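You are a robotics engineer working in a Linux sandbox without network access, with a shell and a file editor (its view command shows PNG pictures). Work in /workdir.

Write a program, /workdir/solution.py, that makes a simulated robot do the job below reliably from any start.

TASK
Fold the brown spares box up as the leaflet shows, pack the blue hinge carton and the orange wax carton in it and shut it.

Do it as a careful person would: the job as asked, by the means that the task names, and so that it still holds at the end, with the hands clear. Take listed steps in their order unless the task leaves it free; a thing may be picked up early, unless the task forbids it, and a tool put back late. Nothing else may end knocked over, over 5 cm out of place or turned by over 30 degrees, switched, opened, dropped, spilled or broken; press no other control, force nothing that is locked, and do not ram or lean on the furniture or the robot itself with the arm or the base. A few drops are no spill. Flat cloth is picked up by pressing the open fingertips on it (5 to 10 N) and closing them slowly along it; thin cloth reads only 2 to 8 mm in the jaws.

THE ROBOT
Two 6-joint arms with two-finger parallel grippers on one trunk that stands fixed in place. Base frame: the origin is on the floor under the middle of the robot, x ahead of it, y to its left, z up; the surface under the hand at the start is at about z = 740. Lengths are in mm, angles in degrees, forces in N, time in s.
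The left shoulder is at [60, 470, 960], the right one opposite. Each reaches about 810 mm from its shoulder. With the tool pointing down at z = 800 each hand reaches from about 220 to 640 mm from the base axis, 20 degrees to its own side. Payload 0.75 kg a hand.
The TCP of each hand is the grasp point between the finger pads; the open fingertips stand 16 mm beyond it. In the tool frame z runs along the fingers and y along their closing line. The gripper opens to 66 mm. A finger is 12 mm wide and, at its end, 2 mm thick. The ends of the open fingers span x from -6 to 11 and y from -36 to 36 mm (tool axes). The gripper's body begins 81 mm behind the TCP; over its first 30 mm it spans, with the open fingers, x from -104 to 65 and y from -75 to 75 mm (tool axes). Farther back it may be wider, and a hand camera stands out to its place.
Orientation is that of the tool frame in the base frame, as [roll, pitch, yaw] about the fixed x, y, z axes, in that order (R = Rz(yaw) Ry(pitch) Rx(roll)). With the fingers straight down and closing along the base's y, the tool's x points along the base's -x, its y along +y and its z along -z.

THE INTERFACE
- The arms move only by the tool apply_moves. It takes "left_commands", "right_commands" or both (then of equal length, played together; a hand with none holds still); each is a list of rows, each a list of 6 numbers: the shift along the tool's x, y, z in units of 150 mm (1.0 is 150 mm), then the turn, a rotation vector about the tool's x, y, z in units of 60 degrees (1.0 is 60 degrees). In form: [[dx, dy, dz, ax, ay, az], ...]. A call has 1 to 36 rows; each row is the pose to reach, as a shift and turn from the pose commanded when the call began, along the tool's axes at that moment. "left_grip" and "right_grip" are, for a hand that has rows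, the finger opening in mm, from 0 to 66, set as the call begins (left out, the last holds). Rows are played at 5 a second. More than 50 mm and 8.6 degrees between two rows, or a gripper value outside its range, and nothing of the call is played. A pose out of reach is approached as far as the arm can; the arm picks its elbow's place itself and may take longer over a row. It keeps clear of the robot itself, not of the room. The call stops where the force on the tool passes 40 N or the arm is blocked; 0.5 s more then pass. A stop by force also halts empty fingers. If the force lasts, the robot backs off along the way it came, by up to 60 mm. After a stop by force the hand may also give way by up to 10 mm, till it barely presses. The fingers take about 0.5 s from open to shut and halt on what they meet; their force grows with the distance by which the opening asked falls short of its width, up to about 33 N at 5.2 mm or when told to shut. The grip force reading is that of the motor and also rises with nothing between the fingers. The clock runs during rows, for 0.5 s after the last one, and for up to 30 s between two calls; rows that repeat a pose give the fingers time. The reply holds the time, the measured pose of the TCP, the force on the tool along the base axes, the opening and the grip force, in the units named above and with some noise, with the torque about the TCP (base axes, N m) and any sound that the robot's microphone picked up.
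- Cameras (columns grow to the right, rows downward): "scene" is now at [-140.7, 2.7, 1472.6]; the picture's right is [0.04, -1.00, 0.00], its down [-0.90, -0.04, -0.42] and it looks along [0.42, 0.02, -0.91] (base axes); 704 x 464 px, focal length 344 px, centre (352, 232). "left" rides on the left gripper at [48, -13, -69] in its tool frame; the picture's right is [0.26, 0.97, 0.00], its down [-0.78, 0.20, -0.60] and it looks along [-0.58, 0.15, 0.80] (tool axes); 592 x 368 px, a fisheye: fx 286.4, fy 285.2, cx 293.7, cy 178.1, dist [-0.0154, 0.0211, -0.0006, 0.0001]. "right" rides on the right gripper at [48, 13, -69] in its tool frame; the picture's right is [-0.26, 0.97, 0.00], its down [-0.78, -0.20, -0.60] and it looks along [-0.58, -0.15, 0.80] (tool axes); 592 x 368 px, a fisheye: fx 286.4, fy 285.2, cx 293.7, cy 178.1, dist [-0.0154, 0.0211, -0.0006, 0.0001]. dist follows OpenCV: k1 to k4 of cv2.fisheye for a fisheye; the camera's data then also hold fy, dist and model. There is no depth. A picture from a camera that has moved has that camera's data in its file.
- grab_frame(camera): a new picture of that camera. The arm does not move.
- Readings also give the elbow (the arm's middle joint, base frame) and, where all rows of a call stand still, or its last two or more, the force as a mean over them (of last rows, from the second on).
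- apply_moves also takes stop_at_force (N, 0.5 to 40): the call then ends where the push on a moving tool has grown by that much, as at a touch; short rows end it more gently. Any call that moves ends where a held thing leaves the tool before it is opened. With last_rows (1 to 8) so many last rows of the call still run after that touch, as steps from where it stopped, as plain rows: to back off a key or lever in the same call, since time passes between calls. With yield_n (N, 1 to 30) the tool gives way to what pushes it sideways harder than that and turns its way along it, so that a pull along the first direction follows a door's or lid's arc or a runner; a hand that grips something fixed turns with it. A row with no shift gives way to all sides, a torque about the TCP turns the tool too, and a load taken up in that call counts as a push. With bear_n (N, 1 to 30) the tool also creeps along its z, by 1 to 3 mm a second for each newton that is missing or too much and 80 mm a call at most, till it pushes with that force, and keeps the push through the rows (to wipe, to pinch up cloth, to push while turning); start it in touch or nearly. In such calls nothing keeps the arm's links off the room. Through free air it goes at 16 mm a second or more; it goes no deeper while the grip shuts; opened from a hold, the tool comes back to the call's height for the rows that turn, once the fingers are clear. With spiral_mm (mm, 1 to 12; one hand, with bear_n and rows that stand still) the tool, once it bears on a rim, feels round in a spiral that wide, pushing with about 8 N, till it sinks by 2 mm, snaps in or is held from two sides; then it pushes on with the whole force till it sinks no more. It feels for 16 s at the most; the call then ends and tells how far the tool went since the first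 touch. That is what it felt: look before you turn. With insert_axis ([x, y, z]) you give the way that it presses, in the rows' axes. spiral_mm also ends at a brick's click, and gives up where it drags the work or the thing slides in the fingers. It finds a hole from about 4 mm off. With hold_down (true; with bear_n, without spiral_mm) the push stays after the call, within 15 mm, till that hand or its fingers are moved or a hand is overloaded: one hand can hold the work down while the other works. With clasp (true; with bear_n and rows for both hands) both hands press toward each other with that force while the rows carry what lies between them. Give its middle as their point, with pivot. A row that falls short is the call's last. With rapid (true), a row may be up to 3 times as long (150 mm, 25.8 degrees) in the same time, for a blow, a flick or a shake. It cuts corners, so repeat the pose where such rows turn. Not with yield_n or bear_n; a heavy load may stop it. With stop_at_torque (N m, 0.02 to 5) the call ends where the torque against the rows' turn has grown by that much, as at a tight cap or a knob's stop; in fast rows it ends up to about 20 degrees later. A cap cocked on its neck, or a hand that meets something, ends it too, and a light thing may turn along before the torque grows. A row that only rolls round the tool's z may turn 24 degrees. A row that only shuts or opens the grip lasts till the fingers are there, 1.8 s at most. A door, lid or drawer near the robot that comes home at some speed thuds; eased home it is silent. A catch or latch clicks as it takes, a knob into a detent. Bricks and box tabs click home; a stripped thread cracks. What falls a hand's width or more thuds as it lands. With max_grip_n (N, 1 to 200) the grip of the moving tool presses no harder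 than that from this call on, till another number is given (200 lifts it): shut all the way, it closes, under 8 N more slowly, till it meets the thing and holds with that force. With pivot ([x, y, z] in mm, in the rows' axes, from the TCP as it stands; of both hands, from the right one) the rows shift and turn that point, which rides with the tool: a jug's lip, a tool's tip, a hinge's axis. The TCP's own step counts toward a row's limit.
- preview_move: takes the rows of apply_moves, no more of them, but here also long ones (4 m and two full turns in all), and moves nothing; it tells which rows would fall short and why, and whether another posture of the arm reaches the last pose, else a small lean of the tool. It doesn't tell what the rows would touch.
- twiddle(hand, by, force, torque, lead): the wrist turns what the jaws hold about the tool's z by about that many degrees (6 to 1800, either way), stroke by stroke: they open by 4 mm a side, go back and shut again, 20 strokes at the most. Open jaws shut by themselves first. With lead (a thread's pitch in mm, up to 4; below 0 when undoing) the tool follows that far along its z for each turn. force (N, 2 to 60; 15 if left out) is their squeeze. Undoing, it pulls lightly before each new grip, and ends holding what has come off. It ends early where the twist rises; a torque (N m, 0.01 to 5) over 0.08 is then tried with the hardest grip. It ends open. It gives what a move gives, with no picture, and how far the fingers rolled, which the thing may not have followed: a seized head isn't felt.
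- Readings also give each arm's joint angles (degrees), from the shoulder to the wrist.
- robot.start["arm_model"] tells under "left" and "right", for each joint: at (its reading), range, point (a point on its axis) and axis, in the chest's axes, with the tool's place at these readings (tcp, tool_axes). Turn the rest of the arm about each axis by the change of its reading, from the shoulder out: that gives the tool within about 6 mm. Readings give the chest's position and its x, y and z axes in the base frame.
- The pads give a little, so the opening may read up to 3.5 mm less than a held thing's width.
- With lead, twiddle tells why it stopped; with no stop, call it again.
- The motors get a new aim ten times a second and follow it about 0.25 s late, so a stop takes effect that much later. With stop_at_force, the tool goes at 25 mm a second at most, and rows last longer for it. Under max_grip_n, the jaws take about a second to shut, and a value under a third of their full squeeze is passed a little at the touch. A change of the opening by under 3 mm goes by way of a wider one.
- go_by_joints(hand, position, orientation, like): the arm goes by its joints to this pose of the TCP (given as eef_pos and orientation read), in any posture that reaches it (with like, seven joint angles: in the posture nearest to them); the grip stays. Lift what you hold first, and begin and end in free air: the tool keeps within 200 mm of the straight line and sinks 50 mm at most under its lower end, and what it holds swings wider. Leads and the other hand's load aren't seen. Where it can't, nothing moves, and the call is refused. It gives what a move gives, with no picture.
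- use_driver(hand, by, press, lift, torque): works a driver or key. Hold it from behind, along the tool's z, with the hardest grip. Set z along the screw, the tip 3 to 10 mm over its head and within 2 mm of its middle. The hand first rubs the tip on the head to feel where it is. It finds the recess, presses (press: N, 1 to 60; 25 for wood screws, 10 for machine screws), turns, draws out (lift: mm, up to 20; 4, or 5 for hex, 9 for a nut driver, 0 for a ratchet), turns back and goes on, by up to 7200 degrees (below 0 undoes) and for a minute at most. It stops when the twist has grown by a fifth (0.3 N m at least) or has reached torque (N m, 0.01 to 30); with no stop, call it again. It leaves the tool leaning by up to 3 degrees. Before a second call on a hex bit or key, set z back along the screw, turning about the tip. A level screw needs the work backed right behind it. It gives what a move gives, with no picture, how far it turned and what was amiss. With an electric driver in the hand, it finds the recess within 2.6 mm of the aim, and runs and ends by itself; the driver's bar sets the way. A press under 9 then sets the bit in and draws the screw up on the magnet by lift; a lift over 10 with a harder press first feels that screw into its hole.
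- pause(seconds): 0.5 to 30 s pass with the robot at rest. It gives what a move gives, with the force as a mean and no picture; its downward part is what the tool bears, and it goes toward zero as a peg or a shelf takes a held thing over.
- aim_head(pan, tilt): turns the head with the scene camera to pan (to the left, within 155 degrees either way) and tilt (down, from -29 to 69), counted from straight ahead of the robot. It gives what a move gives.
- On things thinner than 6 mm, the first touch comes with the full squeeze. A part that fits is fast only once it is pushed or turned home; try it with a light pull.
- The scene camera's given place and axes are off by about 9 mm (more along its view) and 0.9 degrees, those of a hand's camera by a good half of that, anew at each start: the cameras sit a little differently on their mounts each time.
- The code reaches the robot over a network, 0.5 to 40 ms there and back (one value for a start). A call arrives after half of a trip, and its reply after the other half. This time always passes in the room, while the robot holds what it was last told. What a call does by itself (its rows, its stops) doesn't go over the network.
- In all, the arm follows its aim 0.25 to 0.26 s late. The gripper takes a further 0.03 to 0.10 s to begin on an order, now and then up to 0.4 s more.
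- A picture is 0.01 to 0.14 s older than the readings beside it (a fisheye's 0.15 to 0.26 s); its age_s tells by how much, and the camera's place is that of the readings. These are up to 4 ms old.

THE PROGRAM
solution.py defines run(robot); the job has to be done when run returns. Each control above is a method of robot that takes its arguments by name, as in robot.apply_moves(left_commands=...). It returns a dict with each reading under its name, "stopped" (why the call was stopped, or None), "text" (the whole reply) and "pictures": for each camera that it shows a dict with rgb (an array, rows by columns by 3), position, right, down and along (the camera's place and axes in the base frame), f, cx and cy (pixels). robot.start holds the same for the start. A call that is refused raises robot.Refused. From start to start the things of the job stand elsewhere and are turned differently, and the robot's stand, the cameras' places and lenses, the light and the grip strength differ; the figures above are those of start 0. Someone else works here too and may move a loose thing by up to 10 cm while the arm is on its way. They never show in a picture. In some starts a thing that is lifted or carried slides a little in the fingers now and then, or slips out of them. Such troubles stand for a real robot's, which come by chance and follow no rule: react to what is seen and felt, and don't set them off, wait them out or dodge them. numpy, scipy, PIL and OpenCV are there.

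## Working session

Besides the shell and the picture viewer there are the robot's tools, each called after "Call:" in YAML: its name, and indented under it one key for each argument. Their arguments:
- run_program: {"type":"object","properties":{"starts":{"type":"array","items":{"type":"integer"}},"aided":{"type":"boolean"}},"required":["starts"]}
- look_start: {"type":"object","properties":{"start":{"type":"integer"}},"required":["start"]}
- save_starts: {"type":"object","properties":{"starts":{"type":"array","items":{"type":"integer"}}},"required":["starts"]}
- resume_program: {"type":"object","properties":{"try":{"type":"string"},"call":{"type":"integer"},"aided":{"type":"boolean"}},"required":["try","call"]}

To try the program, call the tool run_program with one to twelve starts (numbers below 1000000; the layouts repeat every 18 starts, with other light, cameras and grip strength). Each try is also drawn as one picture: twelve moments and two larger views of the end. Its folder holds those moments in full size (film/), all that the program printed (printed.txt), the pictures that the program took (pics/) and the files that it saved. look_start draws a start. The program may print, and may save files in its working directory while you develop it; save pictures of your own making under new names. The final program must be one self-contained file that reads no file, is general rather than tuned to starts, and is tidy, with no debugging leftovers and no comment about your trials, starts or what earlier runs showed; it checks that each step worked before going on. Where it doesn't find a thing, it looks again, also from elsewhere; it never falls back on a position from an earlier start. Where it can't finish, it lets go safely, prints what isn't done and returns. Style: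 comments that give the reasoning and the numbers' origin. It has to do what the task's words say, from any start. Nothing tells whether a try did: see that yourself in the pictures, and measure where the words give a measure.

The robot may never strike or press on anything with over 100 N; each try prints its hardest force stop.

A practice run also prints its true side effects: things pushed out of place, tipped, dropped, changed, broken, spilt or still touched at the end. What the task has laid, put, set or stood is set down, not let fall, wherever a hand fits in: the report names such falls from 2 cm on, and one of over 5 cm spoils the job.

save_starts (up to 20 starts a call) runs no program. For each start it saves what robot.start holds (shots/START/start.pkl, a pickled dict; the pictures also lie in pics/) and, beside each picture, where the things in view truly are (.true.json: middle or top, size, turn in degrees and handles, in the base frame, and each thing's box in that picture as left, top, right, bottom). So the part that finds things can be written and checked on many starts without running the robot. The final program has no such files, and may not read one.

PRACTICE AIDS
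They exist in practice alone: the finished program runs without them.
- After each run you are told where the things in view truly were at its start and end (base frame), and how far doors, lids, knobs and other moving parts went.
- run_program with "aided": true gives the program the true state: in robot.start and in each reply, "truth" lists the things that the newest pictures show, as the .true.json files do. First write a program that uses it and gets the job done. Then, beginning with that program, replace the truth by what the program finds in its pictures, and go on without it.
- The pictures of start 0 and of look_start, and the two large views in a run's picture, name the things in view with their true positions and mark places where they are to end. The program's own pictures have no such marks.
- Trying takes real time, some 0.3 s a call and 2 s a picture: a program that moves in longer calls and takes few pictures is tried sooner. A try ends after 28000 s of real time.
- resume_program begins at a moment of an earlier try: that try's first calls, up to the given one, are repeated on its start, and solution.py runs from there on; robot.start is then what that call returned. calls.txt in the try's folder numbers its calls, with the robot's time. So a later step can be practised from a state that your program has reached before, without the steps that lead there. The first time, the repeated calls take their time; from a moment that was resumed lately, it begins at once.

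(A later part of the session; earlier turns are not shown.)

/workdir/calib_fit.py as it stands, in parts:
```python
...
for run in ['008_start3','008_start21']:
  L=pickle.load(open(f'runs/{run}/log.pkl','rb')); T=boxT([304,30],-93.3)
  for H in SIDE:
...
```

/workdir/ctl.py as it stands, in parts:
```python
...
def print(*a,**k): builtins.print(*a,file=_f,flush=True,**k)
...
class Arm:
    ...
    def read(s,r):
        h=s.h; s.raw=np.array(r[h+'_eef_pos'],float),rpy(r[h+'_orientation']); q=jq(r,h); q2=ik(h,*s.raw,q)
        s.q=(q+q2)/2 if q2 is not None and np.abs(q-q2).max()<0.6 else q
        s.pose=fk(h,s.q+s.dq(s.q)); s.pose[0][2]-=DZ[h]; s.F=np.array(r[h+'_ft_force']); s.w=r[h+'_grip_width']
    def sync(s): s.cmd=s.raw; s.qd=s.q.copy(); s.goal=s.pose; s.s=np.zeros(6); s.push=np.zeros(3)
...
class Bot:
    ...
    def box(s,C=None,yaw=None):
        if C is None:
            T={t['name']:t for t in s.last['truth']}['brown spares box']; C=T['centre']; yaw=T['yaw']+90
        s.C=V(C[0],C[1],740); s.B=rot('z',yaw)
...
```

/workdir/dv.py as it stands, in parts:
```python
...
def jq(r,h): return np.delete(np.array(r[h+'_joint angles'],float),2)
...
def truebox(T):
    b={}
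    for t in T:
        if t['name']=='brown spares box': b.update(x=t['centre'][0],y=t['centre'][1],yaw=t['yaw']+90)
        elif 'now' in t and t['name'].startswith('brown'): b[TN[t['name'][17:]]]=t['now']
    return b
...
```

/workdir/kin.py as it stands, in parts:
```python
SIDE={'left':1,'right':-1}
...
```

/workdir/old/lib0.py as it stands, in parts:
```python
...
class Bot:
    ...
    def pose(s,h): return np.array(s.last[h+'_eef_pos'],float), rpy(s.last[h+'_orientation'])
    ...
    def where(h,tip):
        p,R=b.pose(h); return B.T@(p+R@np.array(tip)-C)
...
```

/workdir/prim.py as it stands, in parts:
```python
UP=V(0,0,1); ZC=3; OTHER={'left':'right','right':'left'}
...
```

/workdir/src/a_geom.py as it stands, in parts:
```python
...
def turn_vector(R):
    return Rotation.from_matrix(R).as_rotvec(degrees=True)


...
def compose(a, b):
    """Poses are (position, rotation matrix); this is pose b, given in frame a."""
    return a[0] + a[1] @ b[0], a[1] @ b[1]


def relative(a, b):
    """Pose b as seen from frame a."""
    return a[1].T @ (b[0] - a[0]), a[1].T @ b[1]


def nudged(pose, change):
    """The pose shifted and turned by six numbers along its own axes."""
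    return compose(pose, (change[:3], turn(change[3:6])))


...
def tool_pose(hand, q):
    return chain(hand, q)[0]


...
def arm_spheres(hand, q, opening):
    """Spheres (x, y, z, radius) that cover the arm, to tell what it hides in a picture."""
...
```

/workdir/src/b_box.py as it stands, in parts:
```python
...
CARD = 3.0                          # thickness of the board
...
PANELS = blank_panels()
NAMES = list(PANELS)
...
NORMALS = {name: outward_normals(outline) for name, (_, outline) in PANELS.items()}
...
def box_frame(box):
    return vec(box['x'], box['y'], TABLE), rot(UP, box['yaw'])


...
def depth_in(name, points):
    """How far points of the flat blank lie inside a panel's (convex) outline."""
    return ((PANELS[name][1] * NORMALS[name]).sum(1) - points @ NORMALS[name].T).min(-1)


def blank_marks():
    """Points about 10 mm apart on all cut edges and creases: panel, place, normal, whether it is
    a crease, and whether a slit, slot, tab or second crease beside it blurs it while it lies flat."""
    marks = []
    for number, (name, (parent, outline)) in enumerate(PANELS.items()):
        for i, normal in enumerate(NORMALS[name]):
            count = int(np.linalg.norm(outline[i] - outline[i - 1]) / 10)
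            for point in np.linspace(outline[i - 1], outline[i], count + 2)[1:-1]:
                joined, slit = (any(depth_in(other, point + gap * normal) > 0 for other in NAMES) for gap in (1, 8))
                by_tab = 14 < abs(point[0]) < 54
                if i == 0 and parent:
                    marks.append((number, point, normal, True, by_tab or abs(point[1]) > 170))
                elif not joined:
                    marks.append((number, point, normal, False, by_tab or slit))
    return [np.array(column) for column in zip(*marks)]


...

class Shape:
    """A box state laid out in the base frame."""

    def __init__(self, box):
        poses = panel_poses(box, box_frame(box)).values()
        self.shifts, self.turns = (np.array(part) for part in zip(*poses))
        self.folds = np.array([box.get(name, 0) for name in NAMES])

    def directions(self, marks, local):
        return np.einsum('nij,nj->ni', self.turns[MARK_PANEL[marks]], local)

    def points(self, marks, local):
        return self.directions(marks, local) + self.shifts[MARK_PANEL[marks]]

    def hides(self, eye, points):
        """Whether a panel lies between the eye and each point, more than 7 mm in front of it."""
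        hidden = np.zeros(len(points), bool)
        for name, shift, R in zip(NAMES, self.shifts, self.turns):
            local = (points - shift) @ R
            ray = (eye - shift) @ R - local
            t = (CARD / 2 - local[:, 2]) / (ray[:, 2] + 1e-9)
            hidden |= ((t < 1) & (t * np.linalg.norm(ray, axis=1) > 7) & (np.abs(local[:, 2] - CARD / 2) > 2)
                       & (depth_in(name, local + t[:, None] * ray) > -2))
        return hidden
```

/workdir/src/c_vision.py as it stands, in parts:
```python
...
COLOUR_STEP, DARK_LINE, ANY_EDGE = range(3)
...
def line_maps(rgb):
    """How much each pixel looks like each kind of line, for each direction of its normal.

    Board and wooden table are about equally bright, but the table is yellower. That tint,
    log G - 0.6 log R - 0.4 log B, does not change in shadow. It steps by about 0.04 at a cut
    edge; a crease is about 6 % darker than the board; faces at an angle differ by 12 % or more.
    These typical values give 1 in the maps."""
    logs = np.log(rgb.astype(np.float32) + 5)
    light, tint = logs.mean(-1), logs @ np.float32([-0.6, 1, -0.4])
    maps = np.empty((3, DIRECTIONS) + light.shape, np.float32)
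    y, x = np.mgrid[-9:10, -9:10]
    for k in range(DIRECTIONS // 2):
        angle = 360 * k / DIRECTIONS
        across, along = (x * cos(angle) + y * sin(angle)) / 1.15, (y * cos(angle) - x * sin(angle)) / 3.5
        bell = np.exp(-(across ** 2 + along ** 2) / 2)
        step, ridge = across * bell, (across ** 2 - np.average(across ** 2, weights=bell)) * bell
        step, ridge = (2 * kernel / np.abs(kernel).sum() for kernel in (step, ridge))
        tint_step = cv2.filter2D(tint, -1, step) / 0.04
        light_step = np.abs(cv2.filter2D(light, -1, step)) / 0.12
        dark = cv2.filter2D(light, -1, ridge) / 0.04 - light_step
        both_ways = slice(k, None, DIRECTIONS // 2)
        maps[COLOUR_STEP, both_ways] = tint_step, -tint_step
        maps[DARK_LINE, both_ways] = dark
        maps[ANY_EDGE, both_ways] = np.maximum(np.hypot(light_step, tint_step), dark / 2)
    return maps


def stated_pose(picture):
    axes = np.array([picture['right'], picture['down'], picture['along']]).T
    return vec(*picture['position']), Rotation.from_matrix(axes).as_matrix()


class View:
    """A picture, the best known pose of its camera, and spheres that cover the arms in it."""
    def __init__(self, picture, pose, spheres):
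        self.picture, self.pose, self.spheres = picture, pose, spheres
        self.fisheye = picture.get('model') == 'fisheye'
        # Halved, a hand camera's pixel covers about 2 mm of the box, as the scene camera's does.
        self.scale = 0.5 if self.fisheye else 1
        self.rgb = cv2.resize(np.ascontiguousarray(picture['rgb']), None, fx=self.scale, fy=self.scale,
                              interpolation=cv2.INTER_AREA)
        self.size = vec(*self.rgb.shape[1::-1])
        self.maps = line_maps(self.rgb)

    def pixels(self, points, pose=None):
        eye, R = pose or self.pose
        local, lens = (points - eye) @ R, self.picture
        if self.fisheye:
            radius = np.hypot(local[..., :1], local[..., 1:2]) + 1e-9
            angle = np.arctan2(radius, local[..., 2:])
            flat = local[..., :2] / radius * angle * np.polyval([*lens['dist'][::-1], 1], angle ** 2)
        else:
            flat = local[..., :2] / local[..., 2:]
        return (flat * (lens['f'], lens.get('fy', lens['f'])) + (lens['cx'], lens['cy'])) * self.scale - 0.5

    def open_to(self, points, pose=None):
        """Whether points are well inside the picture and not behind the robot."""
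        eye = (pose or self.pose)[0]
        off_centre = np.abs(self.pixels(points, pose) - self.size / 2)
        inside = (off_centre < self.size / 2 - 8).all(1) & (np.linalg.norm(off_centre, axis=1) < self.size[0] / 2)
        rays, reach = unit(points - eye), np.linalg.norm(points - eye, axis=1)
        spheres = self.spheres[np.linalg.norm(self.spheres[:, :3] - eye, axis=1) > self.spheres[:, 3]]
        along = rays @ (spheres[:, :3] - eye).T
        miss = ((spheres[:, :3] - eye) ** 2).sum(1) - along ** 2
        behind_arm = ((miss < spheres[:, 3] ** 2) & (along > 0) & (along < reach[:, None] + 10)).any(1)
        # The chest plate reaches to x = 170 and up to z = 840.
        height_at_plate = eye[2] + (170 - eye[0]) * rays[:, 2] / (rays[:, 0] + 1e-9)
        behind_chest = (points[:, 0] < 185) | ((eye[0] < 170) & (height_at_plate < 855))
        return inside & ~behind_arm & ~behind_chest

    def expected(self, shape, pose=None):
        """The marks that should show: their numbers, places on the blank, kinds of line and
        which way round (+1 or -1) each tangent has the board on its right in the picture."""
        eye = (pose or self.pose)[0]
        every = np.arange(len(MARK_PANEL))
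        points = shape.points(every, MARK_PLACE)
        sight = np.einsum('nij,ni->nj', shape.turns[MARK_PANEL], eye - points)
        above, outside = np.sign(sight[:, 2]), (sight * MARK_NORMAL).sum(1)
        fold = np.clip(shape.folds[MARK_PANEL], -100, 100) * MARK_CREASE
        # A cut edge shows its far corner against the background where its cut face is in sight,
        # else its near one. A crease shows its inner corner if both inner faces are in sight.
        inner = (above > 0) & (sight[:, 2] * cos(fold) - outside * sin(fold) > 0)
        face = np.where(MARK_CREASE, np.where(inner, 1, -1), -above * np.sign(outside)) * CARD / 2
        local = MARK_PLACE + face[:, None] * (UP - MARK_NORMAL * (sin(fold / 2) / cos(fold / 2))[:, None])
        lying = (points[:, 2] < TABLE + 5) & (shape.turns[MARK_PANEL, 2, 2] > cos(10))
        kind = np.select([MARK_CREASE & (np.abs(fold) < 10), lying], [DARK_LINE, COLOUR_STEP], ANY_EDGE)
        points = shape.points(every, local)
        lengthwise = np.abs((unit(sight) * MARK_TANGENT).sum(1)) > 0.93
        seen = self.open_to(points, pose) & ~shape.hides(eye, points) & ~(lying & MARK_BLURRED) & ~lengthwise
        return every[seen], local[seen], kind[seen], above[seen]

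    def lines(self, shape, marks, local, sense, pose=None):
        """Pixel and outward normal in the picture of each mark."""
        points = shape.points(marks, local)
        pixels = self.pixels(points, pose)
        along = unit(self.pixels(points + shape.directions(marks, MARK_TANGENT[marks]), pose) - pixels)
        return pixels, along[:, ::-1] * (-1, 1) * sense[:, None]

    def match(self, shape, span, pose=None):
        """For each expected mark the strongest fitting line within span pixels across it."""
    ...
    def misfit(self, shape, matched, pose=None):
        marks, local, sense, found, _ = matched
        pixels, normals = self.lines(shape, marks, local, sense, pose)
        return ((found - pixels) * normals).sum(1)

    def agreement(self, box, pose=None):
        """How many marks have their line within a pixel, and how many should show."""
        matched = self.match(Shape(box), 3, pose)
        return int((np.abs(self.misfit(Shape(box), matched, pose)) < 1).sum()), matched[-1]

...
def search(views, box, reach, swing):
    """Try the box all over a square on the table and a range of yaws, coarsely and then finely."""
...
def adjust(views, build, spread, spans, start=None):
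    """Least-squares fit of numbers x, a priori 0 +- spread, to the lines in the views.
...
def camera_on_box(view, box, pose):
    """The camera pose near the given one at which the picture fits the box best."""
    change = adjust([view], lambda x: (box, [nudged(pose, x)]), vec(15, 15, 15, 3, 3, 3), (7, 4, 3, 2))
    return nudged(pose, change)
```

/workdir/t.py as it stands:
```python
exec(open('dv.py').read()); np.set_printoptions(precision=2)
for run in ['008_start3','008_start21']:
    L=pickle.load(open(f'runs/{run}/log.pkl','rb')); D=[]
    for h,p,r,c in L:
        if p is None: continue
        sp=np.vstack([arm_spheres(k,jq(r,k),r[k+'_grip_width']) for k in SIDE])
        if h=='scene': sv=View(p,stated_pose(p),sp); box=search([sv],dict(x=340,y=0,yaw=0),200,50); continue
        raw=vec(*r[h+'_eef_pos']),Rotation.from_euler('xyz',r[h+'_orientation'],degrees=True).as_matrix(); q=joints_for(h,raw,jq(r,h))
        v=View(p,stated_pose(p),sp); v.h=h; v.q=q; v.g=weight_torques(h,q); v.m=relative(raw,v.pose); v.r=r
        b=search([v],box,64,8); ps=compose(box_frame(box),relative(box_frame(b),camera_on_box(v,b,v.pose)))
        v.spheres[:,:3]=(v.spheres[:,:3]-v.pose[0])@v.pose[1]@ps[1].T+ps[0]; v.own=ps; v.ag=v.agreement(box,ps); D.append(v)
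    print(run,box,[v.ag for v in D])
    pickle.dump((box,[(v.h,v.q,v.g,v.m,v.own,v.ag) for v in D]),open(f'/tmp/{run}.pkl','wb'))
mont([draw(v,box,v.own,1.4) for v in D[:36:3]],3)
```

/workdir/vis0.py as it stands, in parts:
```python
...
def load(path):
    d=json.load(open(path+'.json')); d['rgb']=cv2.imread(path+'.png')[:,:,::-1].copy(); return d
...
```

View /workdir/v/a.png

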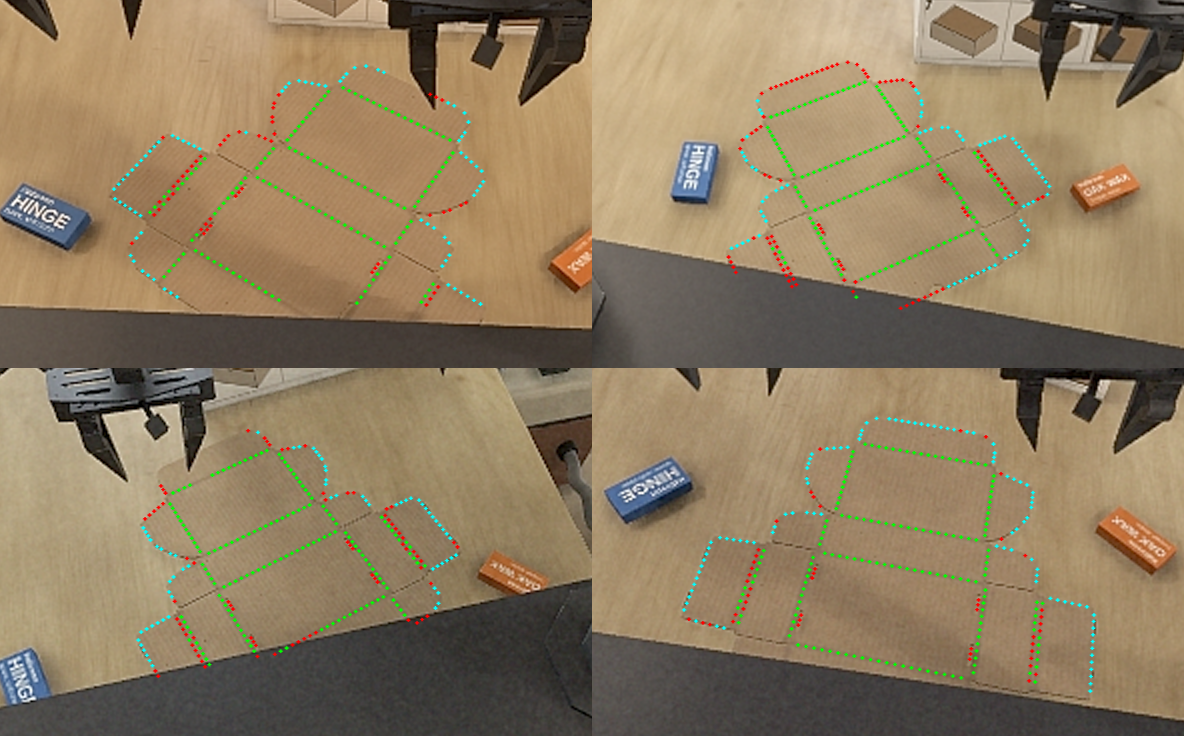

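```bash
cd /workdir && python3 - <<'E'
s=open('src/c_vision.py').read()
s=s.replace("""        self.picture, self.pose, self.spheres = picture, pose, spheres
""","""        self.picture, self.pose = picture, pose
        # The spheres are kept in the camera's frame, where its own hand stays put.
        spheres = spheres[np.linalg.norm(spheres[:, :3] - pose[0], axis=1) > spheres[:, 3]]
        self.middles, self.radii = (spheres[:, :3] - pose[0]) @ pose[1], spheres[:, 3]
""")
s=s.replace("""        eye = (pose or self.pose)[0]
        off_centre""","""        eye, R = pose or self.pose
        off_centre""")
s=s.replace("""        spheres = self.spheres[np.linalg.norm(self.spheres[:, :3] - eye, axis=1) > self.spheres[:, 3]]
        along = rays @ (spheres[:, :3] - eye).T
        miss = ((spheres[:, :3] - eye) ** 2).sum(1) - along ** 2
        behind_arm = ((miss < spheres[:, 3] ** 2) &""","""        along = rays @ R @ self.middles.T
        miss = (self.middles ** 2).sum(1) - along ** 2
        behind_arm = ((miss < self.radii ** 2) &""")
open('src/c_vision.py','w').write(s)
s=open('t.py').read()
s=s.replace("if p is None: continue","if p is None: continue\n        r=r or L[1][2]").replace("v.spheres[:,:3]=(v.spheres[:,:3]-v.pose[0])@v.pose[1]@ps[1].T+ps[0]; ","")
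open('t.py','w').write(s)
E
time python3 t.py
```

```text
008_start3 {'x': np.int64(297), 'y': np.int64(43), 'yaw': np.float64(-3.25)} [(86, 105), (63, 117), (77, 92), (88, 88), (25, 49), (93, 101), (119, 121), (59, 67), (93, 100), (30, 100), (79, 97), (104, 108), (22, 62), (67, 68), (112, 117), (111, 112), (119, 137), (129, 139), (163, 171), (102, 111), (108, 121), (63, 69), (92, 102), (27, 50), (87, 102), (81, 89), (114, 119), (48, 51), (104, 110), (57, 63), (131, 132), (116, 120), (89, 104), (107, 111), (71, 87), (77, 83), (150, 156), (102, 115), (48, 86), (36, 106), (90, 98), (72, 77), (96, 107), (67, 72)]
008_start21 {'x': np.int64(302), 'y': np.int64(32), 'yaw': np.float64(-4.0)} [(73, 109), (126, 139), (62, 93), (58, 92), (66, 71), (53, 104), (112, 119), (48, 73), (100, 103), (34, 111), (76, 101), (116, 120), (84, 92), (54, 73), (92, 113), (110, 120), (120, 135), (119, 135), (60, 140), (100, 114), (82, 115), (66, 68), (75, 107), (32, 72), (67, 95), (72, 89), (99, 118), (44, 49), (82, 100), (48, 60), (113, 136), (96, 124), (76, 105), (93, 109), (27, 118), (50, 79), (118, 135), (82, 102), (36, 88), (36, 98), (75, 90), (45, 68), (50, 104), (65, 73)]
real	0m28.442s
user	0m26.487s
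sys	0m1.921s
```

View /workdir/v/a.png

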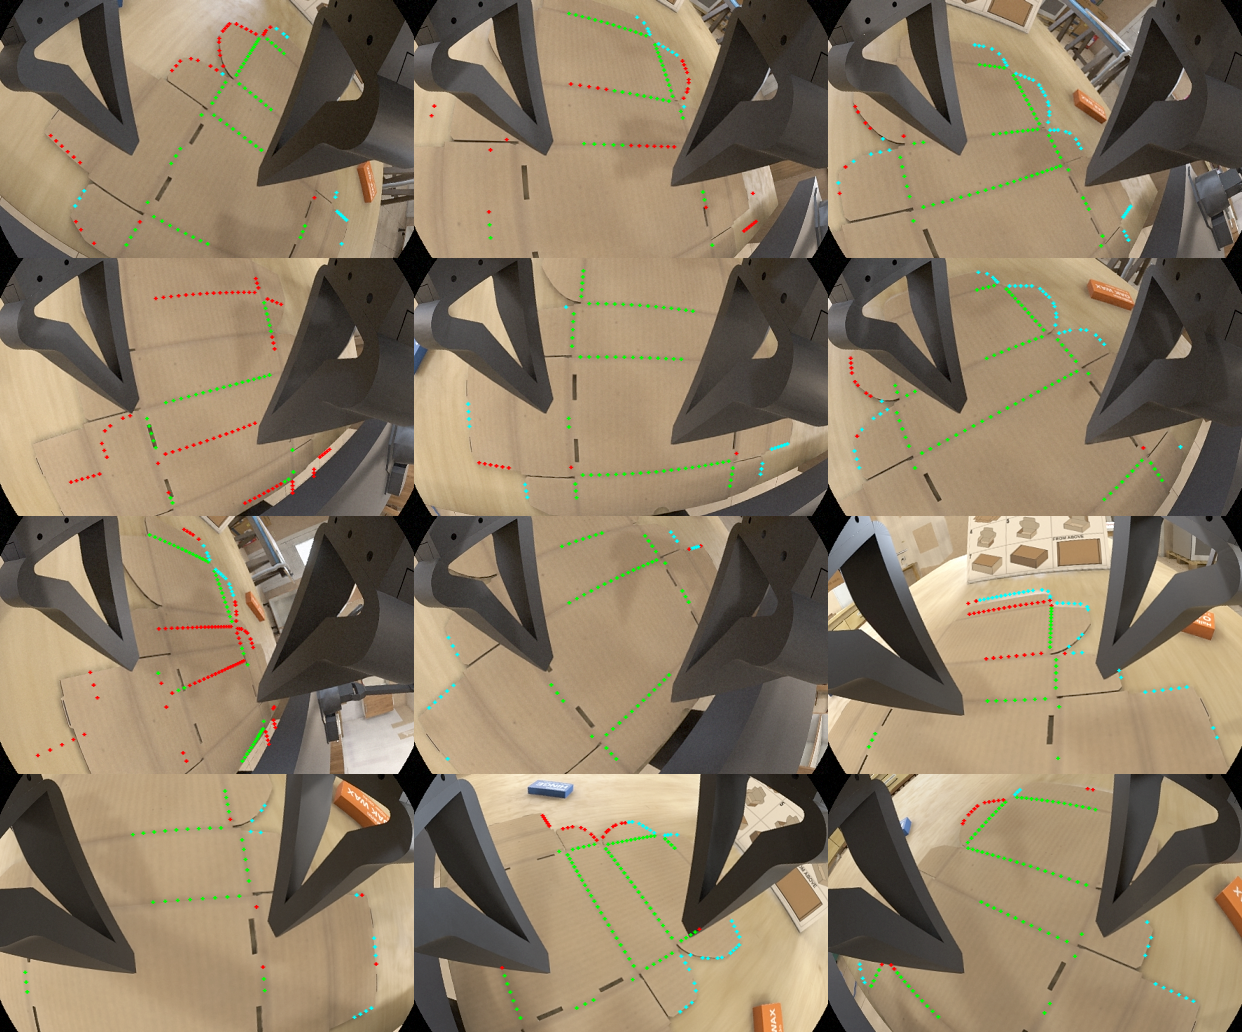

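Call:
save_starts:
  starts: [18,19,20,21,22,23,24,25,26,27,28,29,30,31,32,33,34,35,36,37]

```text
shots/18: start.pkl, pics/000_scene.true.json, pics/000_right.true.json, pics/000_left.true.json
shots/19: start.pkl, pics/000_scene.true.json, pics/000_right.true.json, pics/000_left.true.json
shots/20: start.pkl, pics/000_scene.true.json, pics/000_right.true.json, pics/000_left.true.json
shots/21: start.pkl, pics/000_scene.true.json, pics/000_right.true.json, pics/000_left.true.json
shots/22: start.pkl, pics/000_scene.true.json, pics/000_right.true.json, pics/000_left.true.json
shots/23: start.pkl, pics/000_scene.true.json, pics/000_right.true.json, pics/000_left.true.json
shots/24: start.pkl, pics/000_scene.true.json, pics/000_right.true.json, pics/000_left.true.json
shots/25: start.pkl, pics/000_scene.true.json, pics/000_right.true.json, pics/000_left.true.json
shots/26: start.pkl, pics/000_scene.true.json, pics/000_right.true.json, pics/000_left.true.json
shots/27: start.pkl, pics/000_scene.true.json, pics/000_right.true.json, pics/000_left.true.json
shots/28: start.pkl, pics/000_scene.true.json, pics/000_right.true.json, pics/000_left.true.json
shots/29: start.pkl, pics/000_scene.true.json, pics/000_right.true.json, pics/000_left.true.json
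shots/30: start.pkl, pics/000_scene.true.json, pics/000_right.true.json, pics/000_left.true.json
shots/31: start.pkl, pics/000_scene.true.json, pics/000_right.true.json, pics/000_left.true.json
shots/32: start.pkl, pics/000_scene.true.json, pics/000_right.true.json, pics/000_left.true.json
shots/33: start.pkl, pics/000_scene.true.json, pics/000_right.true.json, pics/000_left.true.json
shots/34: start.pkl, pics/000_scene.true.json, pics/000_right.true.json, pics/000_left.true.json
shots/35: start.pkl, pics/000_scene.true.json, pics/000_right.true.json, pics/000_left.true.json
shots/36: start.pkl, pics/000_scene.true.json, pics/000_right.true.json, pics/000_left.true.json
shots/37: start.pkl, pics/000_scene.true.json, pics/000_right.true.json, pics/000_left.true.json
```

```bash
cd /workdir && cat > t2.py <<'E'
exec(open('dv.py').read()); np.set_printoptions(precision=3)
ims=[]
for n in range(38):
    S=pickle.load(open(f'shots/{n}/start.pkl','rb')); tb=truebox(json.load(open(f'shots/{n}/pics/000_scene.true.json'))['things'])
    p=S['pictures']['scene']; v=View(p,stated_pose(p),np.vstack([arm_spheres(h,jq(S,h),66) for h in SIDE]))
    b=search([v],dict(x=340,y=0,yaw=0),200,50); ps=camera_on_box(v,b,v.pose); sh=Shape(b)
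    m,l,k,s=v.expected(sh,ps); px,nn=v.lines(sh,m,l,s,ps); px=px[k==0]; nn=nn[k==0]
    L0=np.log(v.rgb+5.); L=cv2.GaussianBlur(L0,(0,0),1); g=lambda q:L[np.rint(q[:,1]).astype(int),np.rint(q[:,0]).astype(int)]
    d=np.median(g(px+3*nn)-g(px-3*nn),0); q=px-8*nn; noise=(L0-L)[np.rint(q[:,1]).astype(int),np.rint(q[:,0]).astype(int)]@[-.6,1,-.4]
    print(n,[int(b[k]-tb[k]) for k in ('x','y','yaw')],'%.2f'%np.divide(*v.agreement(b,ps)),d,'%.3f'%(d@[-.6,1,-.4]),'%.3f'%noise.std(),np.exp(np.median(g(px+3*nn),0)).astype(int))
E
python3 t2.py
```

```text
0 [-14, -3, 0] 0.90 [0.047 0.08  0.056] 0.029 0.006 [159 120  76]
1 [19, -4, 0] 0.79 [0.058 0.086 0.068] 0.024 0.005 [167 141  99]
2 [15, 4, 0] 0.82 [0.083 0.122 0.096] 0.034 0.009 [140 119  83]
3 [-7, 10, 0] 0.95 [0.053 0.089 0.044] 0.040 0.009 [145 118  83]
4 [9, 3, 0] 0.93 [0.058 0.089 0.052] 0.033 0.005 [148 109  71]
5 [8, -18, 0] 0.89 [0.06  0.094 0.053] 0.037 0.007 [165 142 101]
6 [-19, 2, 2] 0.86 [0.07  0.097 0.062] 0.030 0.008 [127 104  73]
7 [-20, 8, -1] 0.87 [0.071 0.113 0.094] 0.032 0.008 [163 134  98]
8 [4, 3, -1] 0.96 [0.042 0.07  0.02 ] 0.037 0.007 [159 117  75]
9 [-1, 3, 0] 0.93 [0.048 0.075 0.047] 0.027 0.004 [147 111  77]
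10 [-16, 11, 0] 0.96 [0.041 0.063 0.001] 0.038 0.006 [139 107  73]
11 [11, 18, 1] 0.96 [ 0.022  0.043 -0.028] 0.041 0.005 [127 104  73]
12 [-14, 6, -1] 0.89 [0.072 0.104 0.082] 0.028 0.005 [149 113  81]
13 [16, -1, 0] 0.92 [0.066 0.1   0.074] 0.031 0.005 [155 122  85]
14 [16, 2, 0] 0.89 [0.054 0.079 0.042] 0.030 0.005 [136 105  73]
15 [16, -5, 0] 0.81 [0.062 0.095 0.067] 0.031 0.010 [164 129  86]
16 [20, -11, 0] 0.87 [0.067 0.099 0.057] 0.036 0.004 [175 148 107]
17 [-14, 12, 0] 0.97 [0.048 0.073 0.036] 0.030 0.004 [153 118  80]
18 [18, 0, -1] 0.89 [0.048 0.078 0.054] 0.027 0.007 [150 115  83]
19 [-2, 12, 0] 0.91 [0.068 0.098 0.061] 0.033 0.006 [148 123  89]
20 [-1, 4, 0] 0.88 [0.095 0.126 0.102] 0.028 0.009 [143 112  77]
21 [1, 2, -1] 0.81 [0.061 0.096 0.082] 0.027 0.004 [177 156 112]
22 [-10, -2, -1] 0.90 [0.073 0.099 0.075] 0.025 0.027 [127 114  83]
23 [-11, -4, 1] 0.95 [0.083 0.121 0.106] 0.029 0.005 [154 127  93]
24 [0, 0, -1] 0.88 [0.057 0.085 0.052] 0.030 0.004 [151 118  82]
25 [2, -2, 1] 0.93 [0.049 0.08  0.043] 0.034 0.005 [160 127  85]
26 [31, 20, -1] 0.86 [0.051 0.071 0.026] 0.031 0.004 [121  98  66]
27 [7, 13, -1] 0.83 [0.04  0.065 0.037] 0.026 0.004 [180 150 105]
28 [14, -5, 0] 0.88 [0.066 0.093 0.058] 0.030 0.010 [149 119  84]
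29 [-7, 4, 1] 0.76 [0.076 0.103 0.08 ] 0.025 0.008 [131 114  84]
30 [-1, -10, 0] 0.93 [0.071 0.105 0.08 ] 0.031 0.007 [139 126  92]
31 [-19, 2, 0] 0.98 [0.051 0.073 0.012] 0.038 0.004 [143 116  79]
32 [-3, -9, 0] 0.92 [0.045 0.072 0.019] 0.037 0.008 [158 132  92]
33 [11, -21, 0] 0.79 [0.063 0.099 0.084] 0.028 0.005 [161 128  86]
34 [12, 0, 0] 0.95 [0.065 0.099 0.051] 0.039 0.003 [173 135  93]
35 [23, 4, 0] 0.93 [0.033 0.051 0.014] 0.026 0.008 [151 113  76]
36 [31, -8, 0] 0.76 [0.044 0.071 0.049] 0.025 0.006 [166 138  98]
37 [6, 17, 1] 0.91 [0.046 0.075 0.036] 0.033 0.004 [156 126  93]
```

```bash
cd /workdir && python3 - <<'E'
s=open('src/b_box.py').read()
a=s.index('def blank_marks'); b=s.index('class Shape')
s=s[:a]+'''CUT, CREASE, GAP = range(3)


def blank_marks():
    """Points about 10 mm apart on all that shows as a line: panel, place, normal, sort, and whether
    a slit, slot, tab or second crease right beside it blurs it while it lies flat."""
    marks = []
    for number, (name, (parent, outline)) in enumerate(PANELS.items()):
        for i, normal in enumerate(NORMALS[name]):
            count = int(np.linalg.norm(outline[i] - outline[i - 1]) / 10)
            for point in np.linspace(outline[i - 1], outline[i], count + 2)[1:-1]:
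                joined, slit = (any(depth_in(other, point + gap * normal) > 0 for other in NAMES) for gap in (1, 8))
                by_tab = 14 < abs(point[0]) < 54
                if i == 0 and parent:
                    marks.append((number, point, normal, CREASE, by_tab or abs(point[1]) > 170))
                elif not joined:
                    marks.append((number, point, normal, CUT, by_tab or slit))
                    if 'ear' in name and abs(point[0]) < 71:        # the slit beside the outer wall
                        marks.append((number, vec(np.sign(point[0]) * 67.9, *point[1:]), normal, GAP, False))
    # The four slots for the inner walls' tabs.
    marks += [(0, vec(k * u, s * 101.9, CARD / 2), Y, GAP, False)
              for u in (26, 31, 37, 42) for k in (1, -1) for s in (1, -1)]
    return [np.array(column) for column in zip(*marks)]


MARK_PANEL, MARK_PLACE, MARK_NORMAL, MARK_SORT, MARK_BLURRED = blank_marks()
MARK_TANGENT = np.cross(UP, MARK_NORMAL)


'''+s[b:]
open('src/b_box.py','w').write(s)
s=open('src/c_vision.py').read()
a=s.index('    def expected'); b=s.index('    def lines')
s=s[:a]+'''    def expected(self, shape, pose=None):
        """The marks that should show: their numbers, their places on the blank, their kinds of
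        line, and +1 or -1 as their panel shows its inner or its outer face."""
        eye = (pose or self.pose)[0]
        every = np.arange(len(MARK_PANEL))
        cut, crease, gap = (MARK_SORT == sort for sort in (CUT, CREASE, GAP))
        sight = np.einsum('nij,ni->nj', shape.turns[MARK_PANEL], eye - shape.points(every, MARK_PLACE))
        sense, outside = np.sign(sight[:, 2]), (sight * MARK_NORMAL).sum(1)
        fold = np.clip(shape.folds[MARK_PANEL], -100, 100) * crease
        # A cut edge shows its far corner against the background where its cut face is in sight,
        # else its near one. A crease shows its inner corner if both inner faces are in sight.
        inner = (sense > 0) & (sight[:, 2] * cos(fold) - outside * sin(fold) > 0)
        face = np.select([cut, gap, inner], [-sense * np.sign(outside), 0.7, 1], -1) * CARD / 2
        local = MARK_PLACE + face[:, None] * (UP - MARK_NORMAL * (sin(fold / 2) / cos(fold / 2))[:, None])
        points = shape.points(every, local)
        lying = (points[:, 2] < TABLE + 5) & (shape.turns[MARK_PANEL, 2, 2] > cos(10))
        kind = np.select([~cut & (np.abs(fold) < 10), lying], [DARK_LINE, COLOUR_STEP], ANY_EDGE)
        # Far or foreshortened marks are thinned out to about one in 3 pixels.
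        spacing = np.linalg.norm(self.pixels(shape.points(every, local + 10 * MARK_TANGENT), pose)
                                 - self.pixels(points, pose), axis=1)
        distinct = np.where(gap, lying & (spacing > 5), every * 0.618 % 1 < spacing / 3) & ~(lying & MARK_BLURRED)
        seen = distinct & self.open_to(points, pose) & ~shape.hides(eye, points)
        return every[seen], local[seen], kind[seen], sense[seen]

'''+s[b:]
s=s.replace("step) / 0.04\n        light_step","step) / 0.03\n        light_step").replace("about 0.04 at","about 0.03 at")
open('src/c_vision.py','w').write(s)
s=open('t.py').read()
s=s.replace("print(run,box,[v.ag for v in D])","print(run,[int(100*v.ag[0]/v.ag[1]) for v in D])")
open('t.py','w').write(s)
E
time python3 t.py
```

```text
008_start3 [89, 95, 82, 87, 54, 92, 98, 92, 99, 28, 86, 99, 97, 98, 97, 100, 42, 96, 94, 94, 64, 60, 96, 45, 85, 95, 96, 96, 96, 89, 100, 96, 85, 98, 57, 97, 96, 91, 57, 64, 97, 95, 77, 96]
008_start21 [75, 94, 66, 56, 62, 49, 96, 90, 52, 98, 80, 93, 88, 82, 90, 93, 95, 90, 36, 90, 79, 95, 77, 47, 74, 90, 86, 69, 92, 82, 88, 81, 72, 52, 71, 89, 89, 82, 46, 39, 49, 30, 86, 91]
real	0m28.107s
user	0m26.490s
sys	0m1.639s
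```

```bash
cd /workdir && cat > t.py <<'E'
exec(open('dv.py').read()); np.set_printoptions(precision=2)
for run in ['008_start3','008_start21']:
    L=pickle.load(open(f'runs/{run}/log.pkl','rb')); D=[]; box,F=pickle.load(open(f'/tmp/{run}.pkl','rb')); prev={}
    for (h,p,r,c),f in zip([l for l in L if l[1] is not None and l[0]!='scene'],F):
        v=View(p,stated_pose(p),np.vstack([arm_spheres(k,jq(r,k),r[k+'_grip_width']) for k in SIDE])); v.h,v.q,v.g,v.m,v.own,v.ag=f; D.append(v)
    def hand(v,x):
        a=x[3:27] if v.h=='left' else x[27:]
        return tool_pose(v.h,v.q+a[:6]+a[6:12]*v.g+a[12:18]*sin(v.q-vec(45,20,80,0,80,0))),a[18:]
    def build(x):
        return dict(x=box['x']+x[0],y=box['y']+x[1],yaw=box['yaw']+x[2]),[(lambda t,m:nudged(compose(t,v.m),m))(*hand(v,x)) for v in D]
    def spread(f,g): return np.r_[20,20,2,np.tile(np.r_[[3]*6,[f]*6,[g]*6,[4]*3,[.5]*3],2)]
    def res(x):
        b,P=build(x); o=[]
        for v,p in zip(D,P):
            if v.ag[0]>.75*v.ag[1]: d,R=relative(relative(box_frame(b),p),relative(box_frame(box),v.own)); o+=[d/3,turn_vector(R)]
        return np.concatenate(o+[x/spread(.01,.01)])
    t=time.time(); x0=least_squares(res,np.zeros(51),loss='soft_l1',x_scale=spread(.01,.01),max_nfev=20).x; print(run,time.time()-t)
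    for f,g in ((.001,.001),(.5,.001),(.001,.5),(.5,.5)):
        t=time.time(); x=adjust(D,build,spread(f,g),(4,2.5,2),x0*(spread(f,g)>.01)); b,P=build(x); sh=Shape(b); M=[v.match(sh,2,p) for v,p in zip(D,P)]
        e=np.concatenate([v.misfit(sh,m,p) for v,m,p in zip(D,M,P)])
        print(f,g,vec(*b.values()),len(e),np.median(abs(e)).round(3),round(time.time()-t))
        for a in (x[3:27],x[27:]): print('   ',a[:6],a[6:12],a[12:18],a[18:])
    E=[]
    for v,p in zip(D,P):
        o=nudged(p,adjust([v],lambda y:(b,[nudged(p,y)]),vec(5,5,5,1,1,1),(2.5,2))); tip=hand(v,x)[0]; E.append(compose(o,relative(p,tip))[0]-tip[0])
    print('tip err',np.sqrt(np.mean(np.square(E),0)))
    # residual per edge in mm
    R={}
    for v,m,p in zip(D,M,P):
        e=v.misfit(sh,m,p); m2=(m[0],m[1]+MARK_NORMAL[m[0]],*m[2:]); k=e-v.misfit(sh,m2,p)
        for i,a,kk in zip(m[0],e,k): R.setdefault((NAMES[MARK_PANEL[i]].replace('left ','').replace('right ',''),int(MARK_SORT[i]),round(float(MARK_NORMAL[i,0]),1),abs(round(float(MARK_NORMAL[i,1]),1))),[]).append(a/kk)
    print({k:(len(a),round(float(np.median(a)),1)) for k,a in R.items()})
E
time python3 t.py
```

```text
008_start3 3.2213804721832275
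0.001 0.001 [304.12  25.39  -3.66] 4705 0.238 8
    [-0.79 -0.06 -0.04  3.18 -0.32  1.09] [ 0. -0. -0.  0.  0. -0.] [ 0. -0.  0. -0. -0. -0.] [-3.05  0.5  -5.95 -0.47 -0.28 -0.26]
    [ 1.08 -0.04  0.23 -4.62  0.53 -0.89] [ 0.  0.  0. -0. -0.  0.] [-0.  0. -0.  0.  0. -0.] [-0.41 -2.3  -2.19 -0.13 -0.21 -0.07]
0.5 0.001 [304.13  25.11  -3.68] 4703 0.234 8
    [-0.77  0.14 -0.22  3.2  -0.28  1.14] [-0.   -0.02  0.03  0.13 -0.02 -0.  ] [-0. -0.  0.  0. -0. -0.] [-3.05  0.35 -5.71 -0.48 -0.28 -0.23]
    [ 1.06 -0.21  0.29 -4.63  0.5  -0.9 ] [-0.    0.01  0.01 -0.03  0.04 -0.  ] [-0.  0. -0. -0. -0. -0.] [-0.48 -2.31 -2.2  -0.13 -0.19 -0.06]
0.001 0.5 [304.28  24.89  -3.69] 4703 0.236 8
    [-0.77  0.02 -0.15  3.2  -0.28  1.11] [ 0.  0.  0.  0. -0.  0.] [-0.02 -0.17 -0.05 -0.08 -0.04 -0.06] [-3.05  0.49 -5.65 -0.46 -0.28 -0.24]
    [ 1.04 -0.12  0.4  -4.62  0.42 -0.9 ] [-0. -0. -0. -0. -0.  0.] [-0.05 -0.05 -0.15 -0.03 -0.13 -0.02] [-0.47 -2.29 -2.17 -0.12 -0.18 -0.07]
0.5 0.5 [304.43  24.78  -3.68] 4704 0.232 8
    [-0.77 -0.3  -0.01  3.2  -0.3   1.13] [-0.    0.05 -0.04  0.15 -0.   -0.  ] [-0.03 -0.47 -0.07  0.03 -0.05 -0.07] [-3.05  0.58 -5.63 -0.45 -0.29 -0.23]
    [ 1.01  0.1   0.51 -4.62  0.39 -0.94] [-0.   -0.03 -0.03 -0.56 -0.12 -0.  ] [-0.04 -0.01 -0.29 -0.4  -0.3  -0.02] [-0.41 -2.23 -2.24 -0.11 -0.19 -0.08]
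tip err [0.59 0.58 0.8 ]
{('front', 1, 1.0, 0.0): (382, 0.1), ('back', 1, -1.0, 0.0): (622, 0.0), ('lid', 1, -1.0, 0.0): (478, 0.6), ('flap', 1, -1.0, 0.0): (230, -0.2), ('flap', 0, -0.0, 1.0): (65, -0.6), ('flap', 0, 0.4, 0.9): (19, 0.2), ('flap', 0, 0.9, 0.4): (18, 2.2), ('flap', 0, 1.0, 0.0): (117, 2.4), ('front ear', 1, 0.0, 1.0): (98, -0.5), ('front ear', 2, 1.0, 0.0): (60, -1.8), ('front ear', 0, 0.0, 1.0): (58, -0.1), ('front ear', 0, -0.9, 0.4): (13, 1.2), ('front ear', 0, -1.0, 0.1): (19, 0.5), ('back ear', 1, -0.0, 1.0): (264, -0.3), ('back ear', 2, -1.0, 0.0): (150, -0.3), ('back ear', 0, -0.0, 1.0): (124, -0.2), ('back ear', 0, 0.9, 0.4): (67, 0.2), ('back ear', 0, 1.0, 0.1): (128, 0.7), ('outer', 1, -0.0, 1.0): (263, -0.2), ('inner', 0, -1.0, 0.0): (94, 1.6), ('wing', 1, -0.0, 1.0): (452, 0.4), ('wing', 0, -0.8, 0.7): (42, -2.1), ('wing', 0, -0.6, 0.8): (84, -0.9), ('wing', 0, -0.4, 0.9): (78, -0.3), ('wing', 0, 0.9, 0.3): (126, 1.1), ('inner', 0, 1.0, 0.0): (135, 0.3), ('floor', 2, 0.0, 1.0): (295, -0.1), ('wing', 0, -0.0, 1.0): (127, -0.3), ('inner', 0, 0.0, 1.0): (96, -0.0)}
008_start21 3.2559962272644043
0.001 0.001 [304.19  26.67  -3.57] 4326 0.221 8
    [-0.88 -0.12 -0.01  3.26 -0.34  0.06] [-0. -0. -0.  0. -0. -0.] [-0. -0.  0. -0. -0.  0.] [-7.1   0.13 -3.28 -0.19  0.1   0.04]
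    [ 1.21  0.06  0.15 -4.73  0.55 -0.59] [ 0. -0.  0.  0. -0. -0.] [ 0. -0. -0. -0.  0. -0.] [-0.8   3.43  7.06 -0.31 -0.16 -0.35]
0.5 0.001 [304.1   26.46  -3.6 ] 4320 0.217 9
    [-0.86 -0.09  0.1   3.26 -0.3   0.04] [-0.    0.   -0.05 -0.07 -0.    0.  ] [-0. -0.  0. -0. -0.  0.] [-7.19  0.17 -3.43 -0.2   0.13  0.03]
    [ 1.21  0.15 -0.21 -4.73  0.54 -0.61] [ 0.   -0.02  0.12  0.16 -0.03  0.  ] [ 0.  0. -0. -0.  0. -0.] [-0.8   3.18  7.34 -0.34 -0.18 -0.3 ]
0.001 0.5 [304.02  25.57  -3.67] 4320 0.214 9
    [-0.78  0.06 -0.28  3.27 -0.26  0.06] [ 0.  0.  0. -0. -0. -0.] [-0.1   0.1   0.16  0.08  0.08  0.01] [-7.18  0.33 -3.64 -0.2   0.13  0.04]
    [ 1.15 -0.11  0.45 -4.71  0.49 -0.59] [-0. -0. -0. -0.  0.  0.] [ 0.08 -0.24 -0.25 -0.19 -0.1  -0.  ] [-0.86  2.95  7.57 -0.36 -0.17 -0.29]
0.5 0.5 [303.87  24.98  -3.7 ] 4319 0.209 11
    [-0.72 -0.67  0.02  3.27 -0.23  0.11] [ 0.    0.11 -0.11 -0.11  0.08  0.  ] [-0.1  -0.53  0.15  0.03  0.1  -0.01] [-7.19  0.39 -3.52 -0.19  0.13  0.05]
    [ 1.13  0.17  1.06 -4.71  0.49 -0.55] [-0.   -0.06 -0.12 -0.24  0.41 -0.  ] [ 0.13  0.01 -0.45 -0.43 -0.06  0.  ] [-0.96  2.81  7.87 -0.32 -0.14 -0.31]
tip err [0.64 0.56 0.88]
{('front', 1, 1.0, 0.0): (384, 0.2), ('back', 1, -1.0, 0.0): (610, -0.1), ('lid', 1, -1.0, 0.0): (475, 0.4), ('flap', 1, -1.0, 0.0): (227, -0.5), ('flap', 0, 0.4, 0.9): (17, 0.1), ('flap', 0, 0.9, 0.4): (11, 1.3), ('flap', 0, 1.0, 0.0): (79, 1.3), ('front ear', 1, 0.0, 1.0): (94, -0.6), ('front ear', 2, 1.0, 0.0): (52, -2.4), ('front ear', 0, 0.0, 1.0): (55, 0.2), ('front ear', 0, -0.9, 0.4): (13, 2.0), ('back ear', 1, -0.0, 1.0): (256, -0.1), ('back ear', 2, -1.0, 0.0): (146, -0.1), ('back ear', 0, -0.0, 1.0): (106, -0.2), ('back ear', 0, 1.0, 0.1): (101, 0.4), ('outer', 1, -0.0, 1.0): (246, 0.0), ('inner', 0,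 -1.0, 0.0): (82, 2.1), ('wing', 1, -0.0, 1.0): (458, 0.7), ('wing', 0, -0.6, 0.8): (67, 0.5), ('inner', 0, 0.0, 1.0): (71, 0.0), ('inner', 0, 1.0, 0.0): (106, -0.1), ('floor', 2, 0.0, 1.0): (285, -0.1), ('flap', 0, -0.0, 1.0): (49, -0.2), ('front ear', 0, -1.0, 0.1): (18, 2.0), ('wing', 0, -0.8, 0.7): (31, -1.0), ('wing', 0, -0.4, 0.9): (47, 0.3), ('wing', 0, -0.0, 1.0): (83, -0.5), ('wing', 0, 0.9, 0.3): (98, 0.7), ('back ear', 0, 0.9, 0.4): (52, -0.0)}
real	1m28.199s
user	1m38.726s
sys	0m1.072s
```

```bash
cd /workdir && python3 - <<'E'
exec(open('dv.py').read())
for run in ['008_start3','008_start21']:
    L=pickle.load(open(f'runs/{run}/log.pkl','rb'))
    print({(b.get('x'),b.get('y'),b.get('yaw')) for b in (truebox(l[2]['truth']) for l in L if l[2])},{tuple(l[2]['chest position']) for l in L if l[2]},L[1][2]['chest axes'])
for n in (3,21,0,18): 
    S=pickle.load(open(f'shots/{n}/start.pkl','rb'))
    print(n,[(t['name'][17:],t.get('pivot') or t.get('centre') or t.get('top')) for t in json.load(open(f'shots/{n}/pics/000_scene.true.json'))['things'] if t['name'][17:] in ('','inside','left outer wall','right outer wall','back wall','lid','tuck flap')],S['chest position'])
print(S['arm_model'])
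E
```

```text
{(304.0, 30.0, -3.0)} {(-0.1, -0.1, 960.1)} [[1.0, 0.0, 0.0], [0.0, 1.0, 0.0], [0.0, 0.0, 1.0]]
{(304.0, 30.0, -3.0)} {(0.1, 0.0, 960.1)} [[1.0, 0.0, 0.0], [0.0, 1.0, 0.0], [0.0, 0.0, 1.0]]
3 [('', [304.0, 30.0, 741.0]), ('', [433.0, 365.0, 749.0]), ('inside', [308.0, 30.0, 743.0]), ('', [458.0, -264.0, 749.0]), ('left outer wall', [310.0, 138.0, 741.0]), ('right outer wall', [297.0, -78.0, 741.0]), ('back wall', [370.0, 26.0, 741.0])] [-0.1, -0.1, 960.1]
21 [('', [304.0, 30.0, 741.0]), ('', [433.0, 365.0, 749.0]), ('inside', [308.0, 30.0, 743.0]), ('', [458.0, -265.0, 749.0]), ('left outer wall', [310.0, 138.0, 741.0]), ('right outer wall', [297.0, -78.0, 741.0])] [0.1, 0.0, 960.1]
0 [('', [314.0, 32.0, 741.0]), ('', [344.0, 340.0, 749.0]), ('inside', [318.0, 30.0, 743.0]), ('', [314.0, -330.0, 749.0]), ('left outer wall', [370.0, 125.0, 741.0]), ('right outer wall', [258.0, -61.0, 741.0])] [0.0, -0.2, 960.1]
18 [('', [314.0, 32.0, 741.0]), ('', [344.0, 340.0, 749.0]), ('inside', [318.0, 30.0, 743.0]), ('', [314.0, -330.0, 749.0]), ('right outer wall', [258.0, -61.0, 741.0]), ('back wall', [371.0, -3.0, 741.0]), ('lid', [425.0, -35.0, 741.0]), ('left outer wall', [370.0, 124.0, 741.0])] [-0.0, -0.0, 959.8]
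{'left': {'at': [50.66, 9.55, 0.0, 82.72, 0.0, 88.71, 50.42], 'range': [[-175.0, 175.0], [-104.0, 70.0], [0.0, 0.0], [2.0, 178.0], [-175.0, 175.0], [-105.0, 126.0], [-175.0, 175.0]], 'point': [[60.0, 470.0, -48.0], [60.0, 470.0, 0.0], [60.0, 470.0, 0.0], [128.8, 386.1, 286.0], [255.5, 231.5, 278.0], [318.8, 154.2, 274.1], [317.6, 155.6, 169.3]], 'axis': [[0.0, 0.0, -1.0], [0.7734, 0.6339, 0.0], [0.0, 0.0, 0.0], [0.7734, 0.6339, 0.0], [-0.6334, 0.7728, 0.0397], [0.7734, 0.6339, 0.0], [0.0109, -0.0133, 0.9999]], 'slides': [False, False, False, False, False, False, False], 'tcp': [316.7, 156.9, 74.3], 'tool_axes': [[-0.9999, 0.0034, 0.0102], [0.0035, 0.9999, 0.0133], [-0.0101, 0.0133, -0.9999]]}, 'right': {'at': [52.06, 17.27, 0.0, 81.82, 0.04, 81.93, 51.73], 'range': [[-175.0, 175.0], [-104.0, 70.0], [0.0, 0.0], [2.0, 178.0], [-175.0, 175.0], [-105.0, 126.0], [-175.0, 175.0]], 'point': [[60.0, -470.0, -48.1], [60.0, -470.0, 0.0], [60.0, -470.0, 0.0], [149.7, -354.9, 268.8], [271.2, -199.2, 237.2], [331.9, -121.3, 221.4], [330.7, -122.7, 116.7]], 'axis': [[0.0, 0.0, 1.0], [-0.7886, 0.6149, 0.0], [0.0, 0.0, 0.0], [-0.7886, 0.6149, 0.0], [0.6072, 0.7787, -0.1579], [-0.7885, 0.615, 0.0006], [-0.0114, -0.0136, -0.9998]], 'slides': [False, False, False, False, False, False, False], 'tcp': [329.7, -124.0, 21.7], 'tool_axes': [[-0.9999, -0.0047, 0.0106], [-0.0049, 0.9999, -0.0135], [-0.0106, -0.0136, -0.9999]]}}
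```

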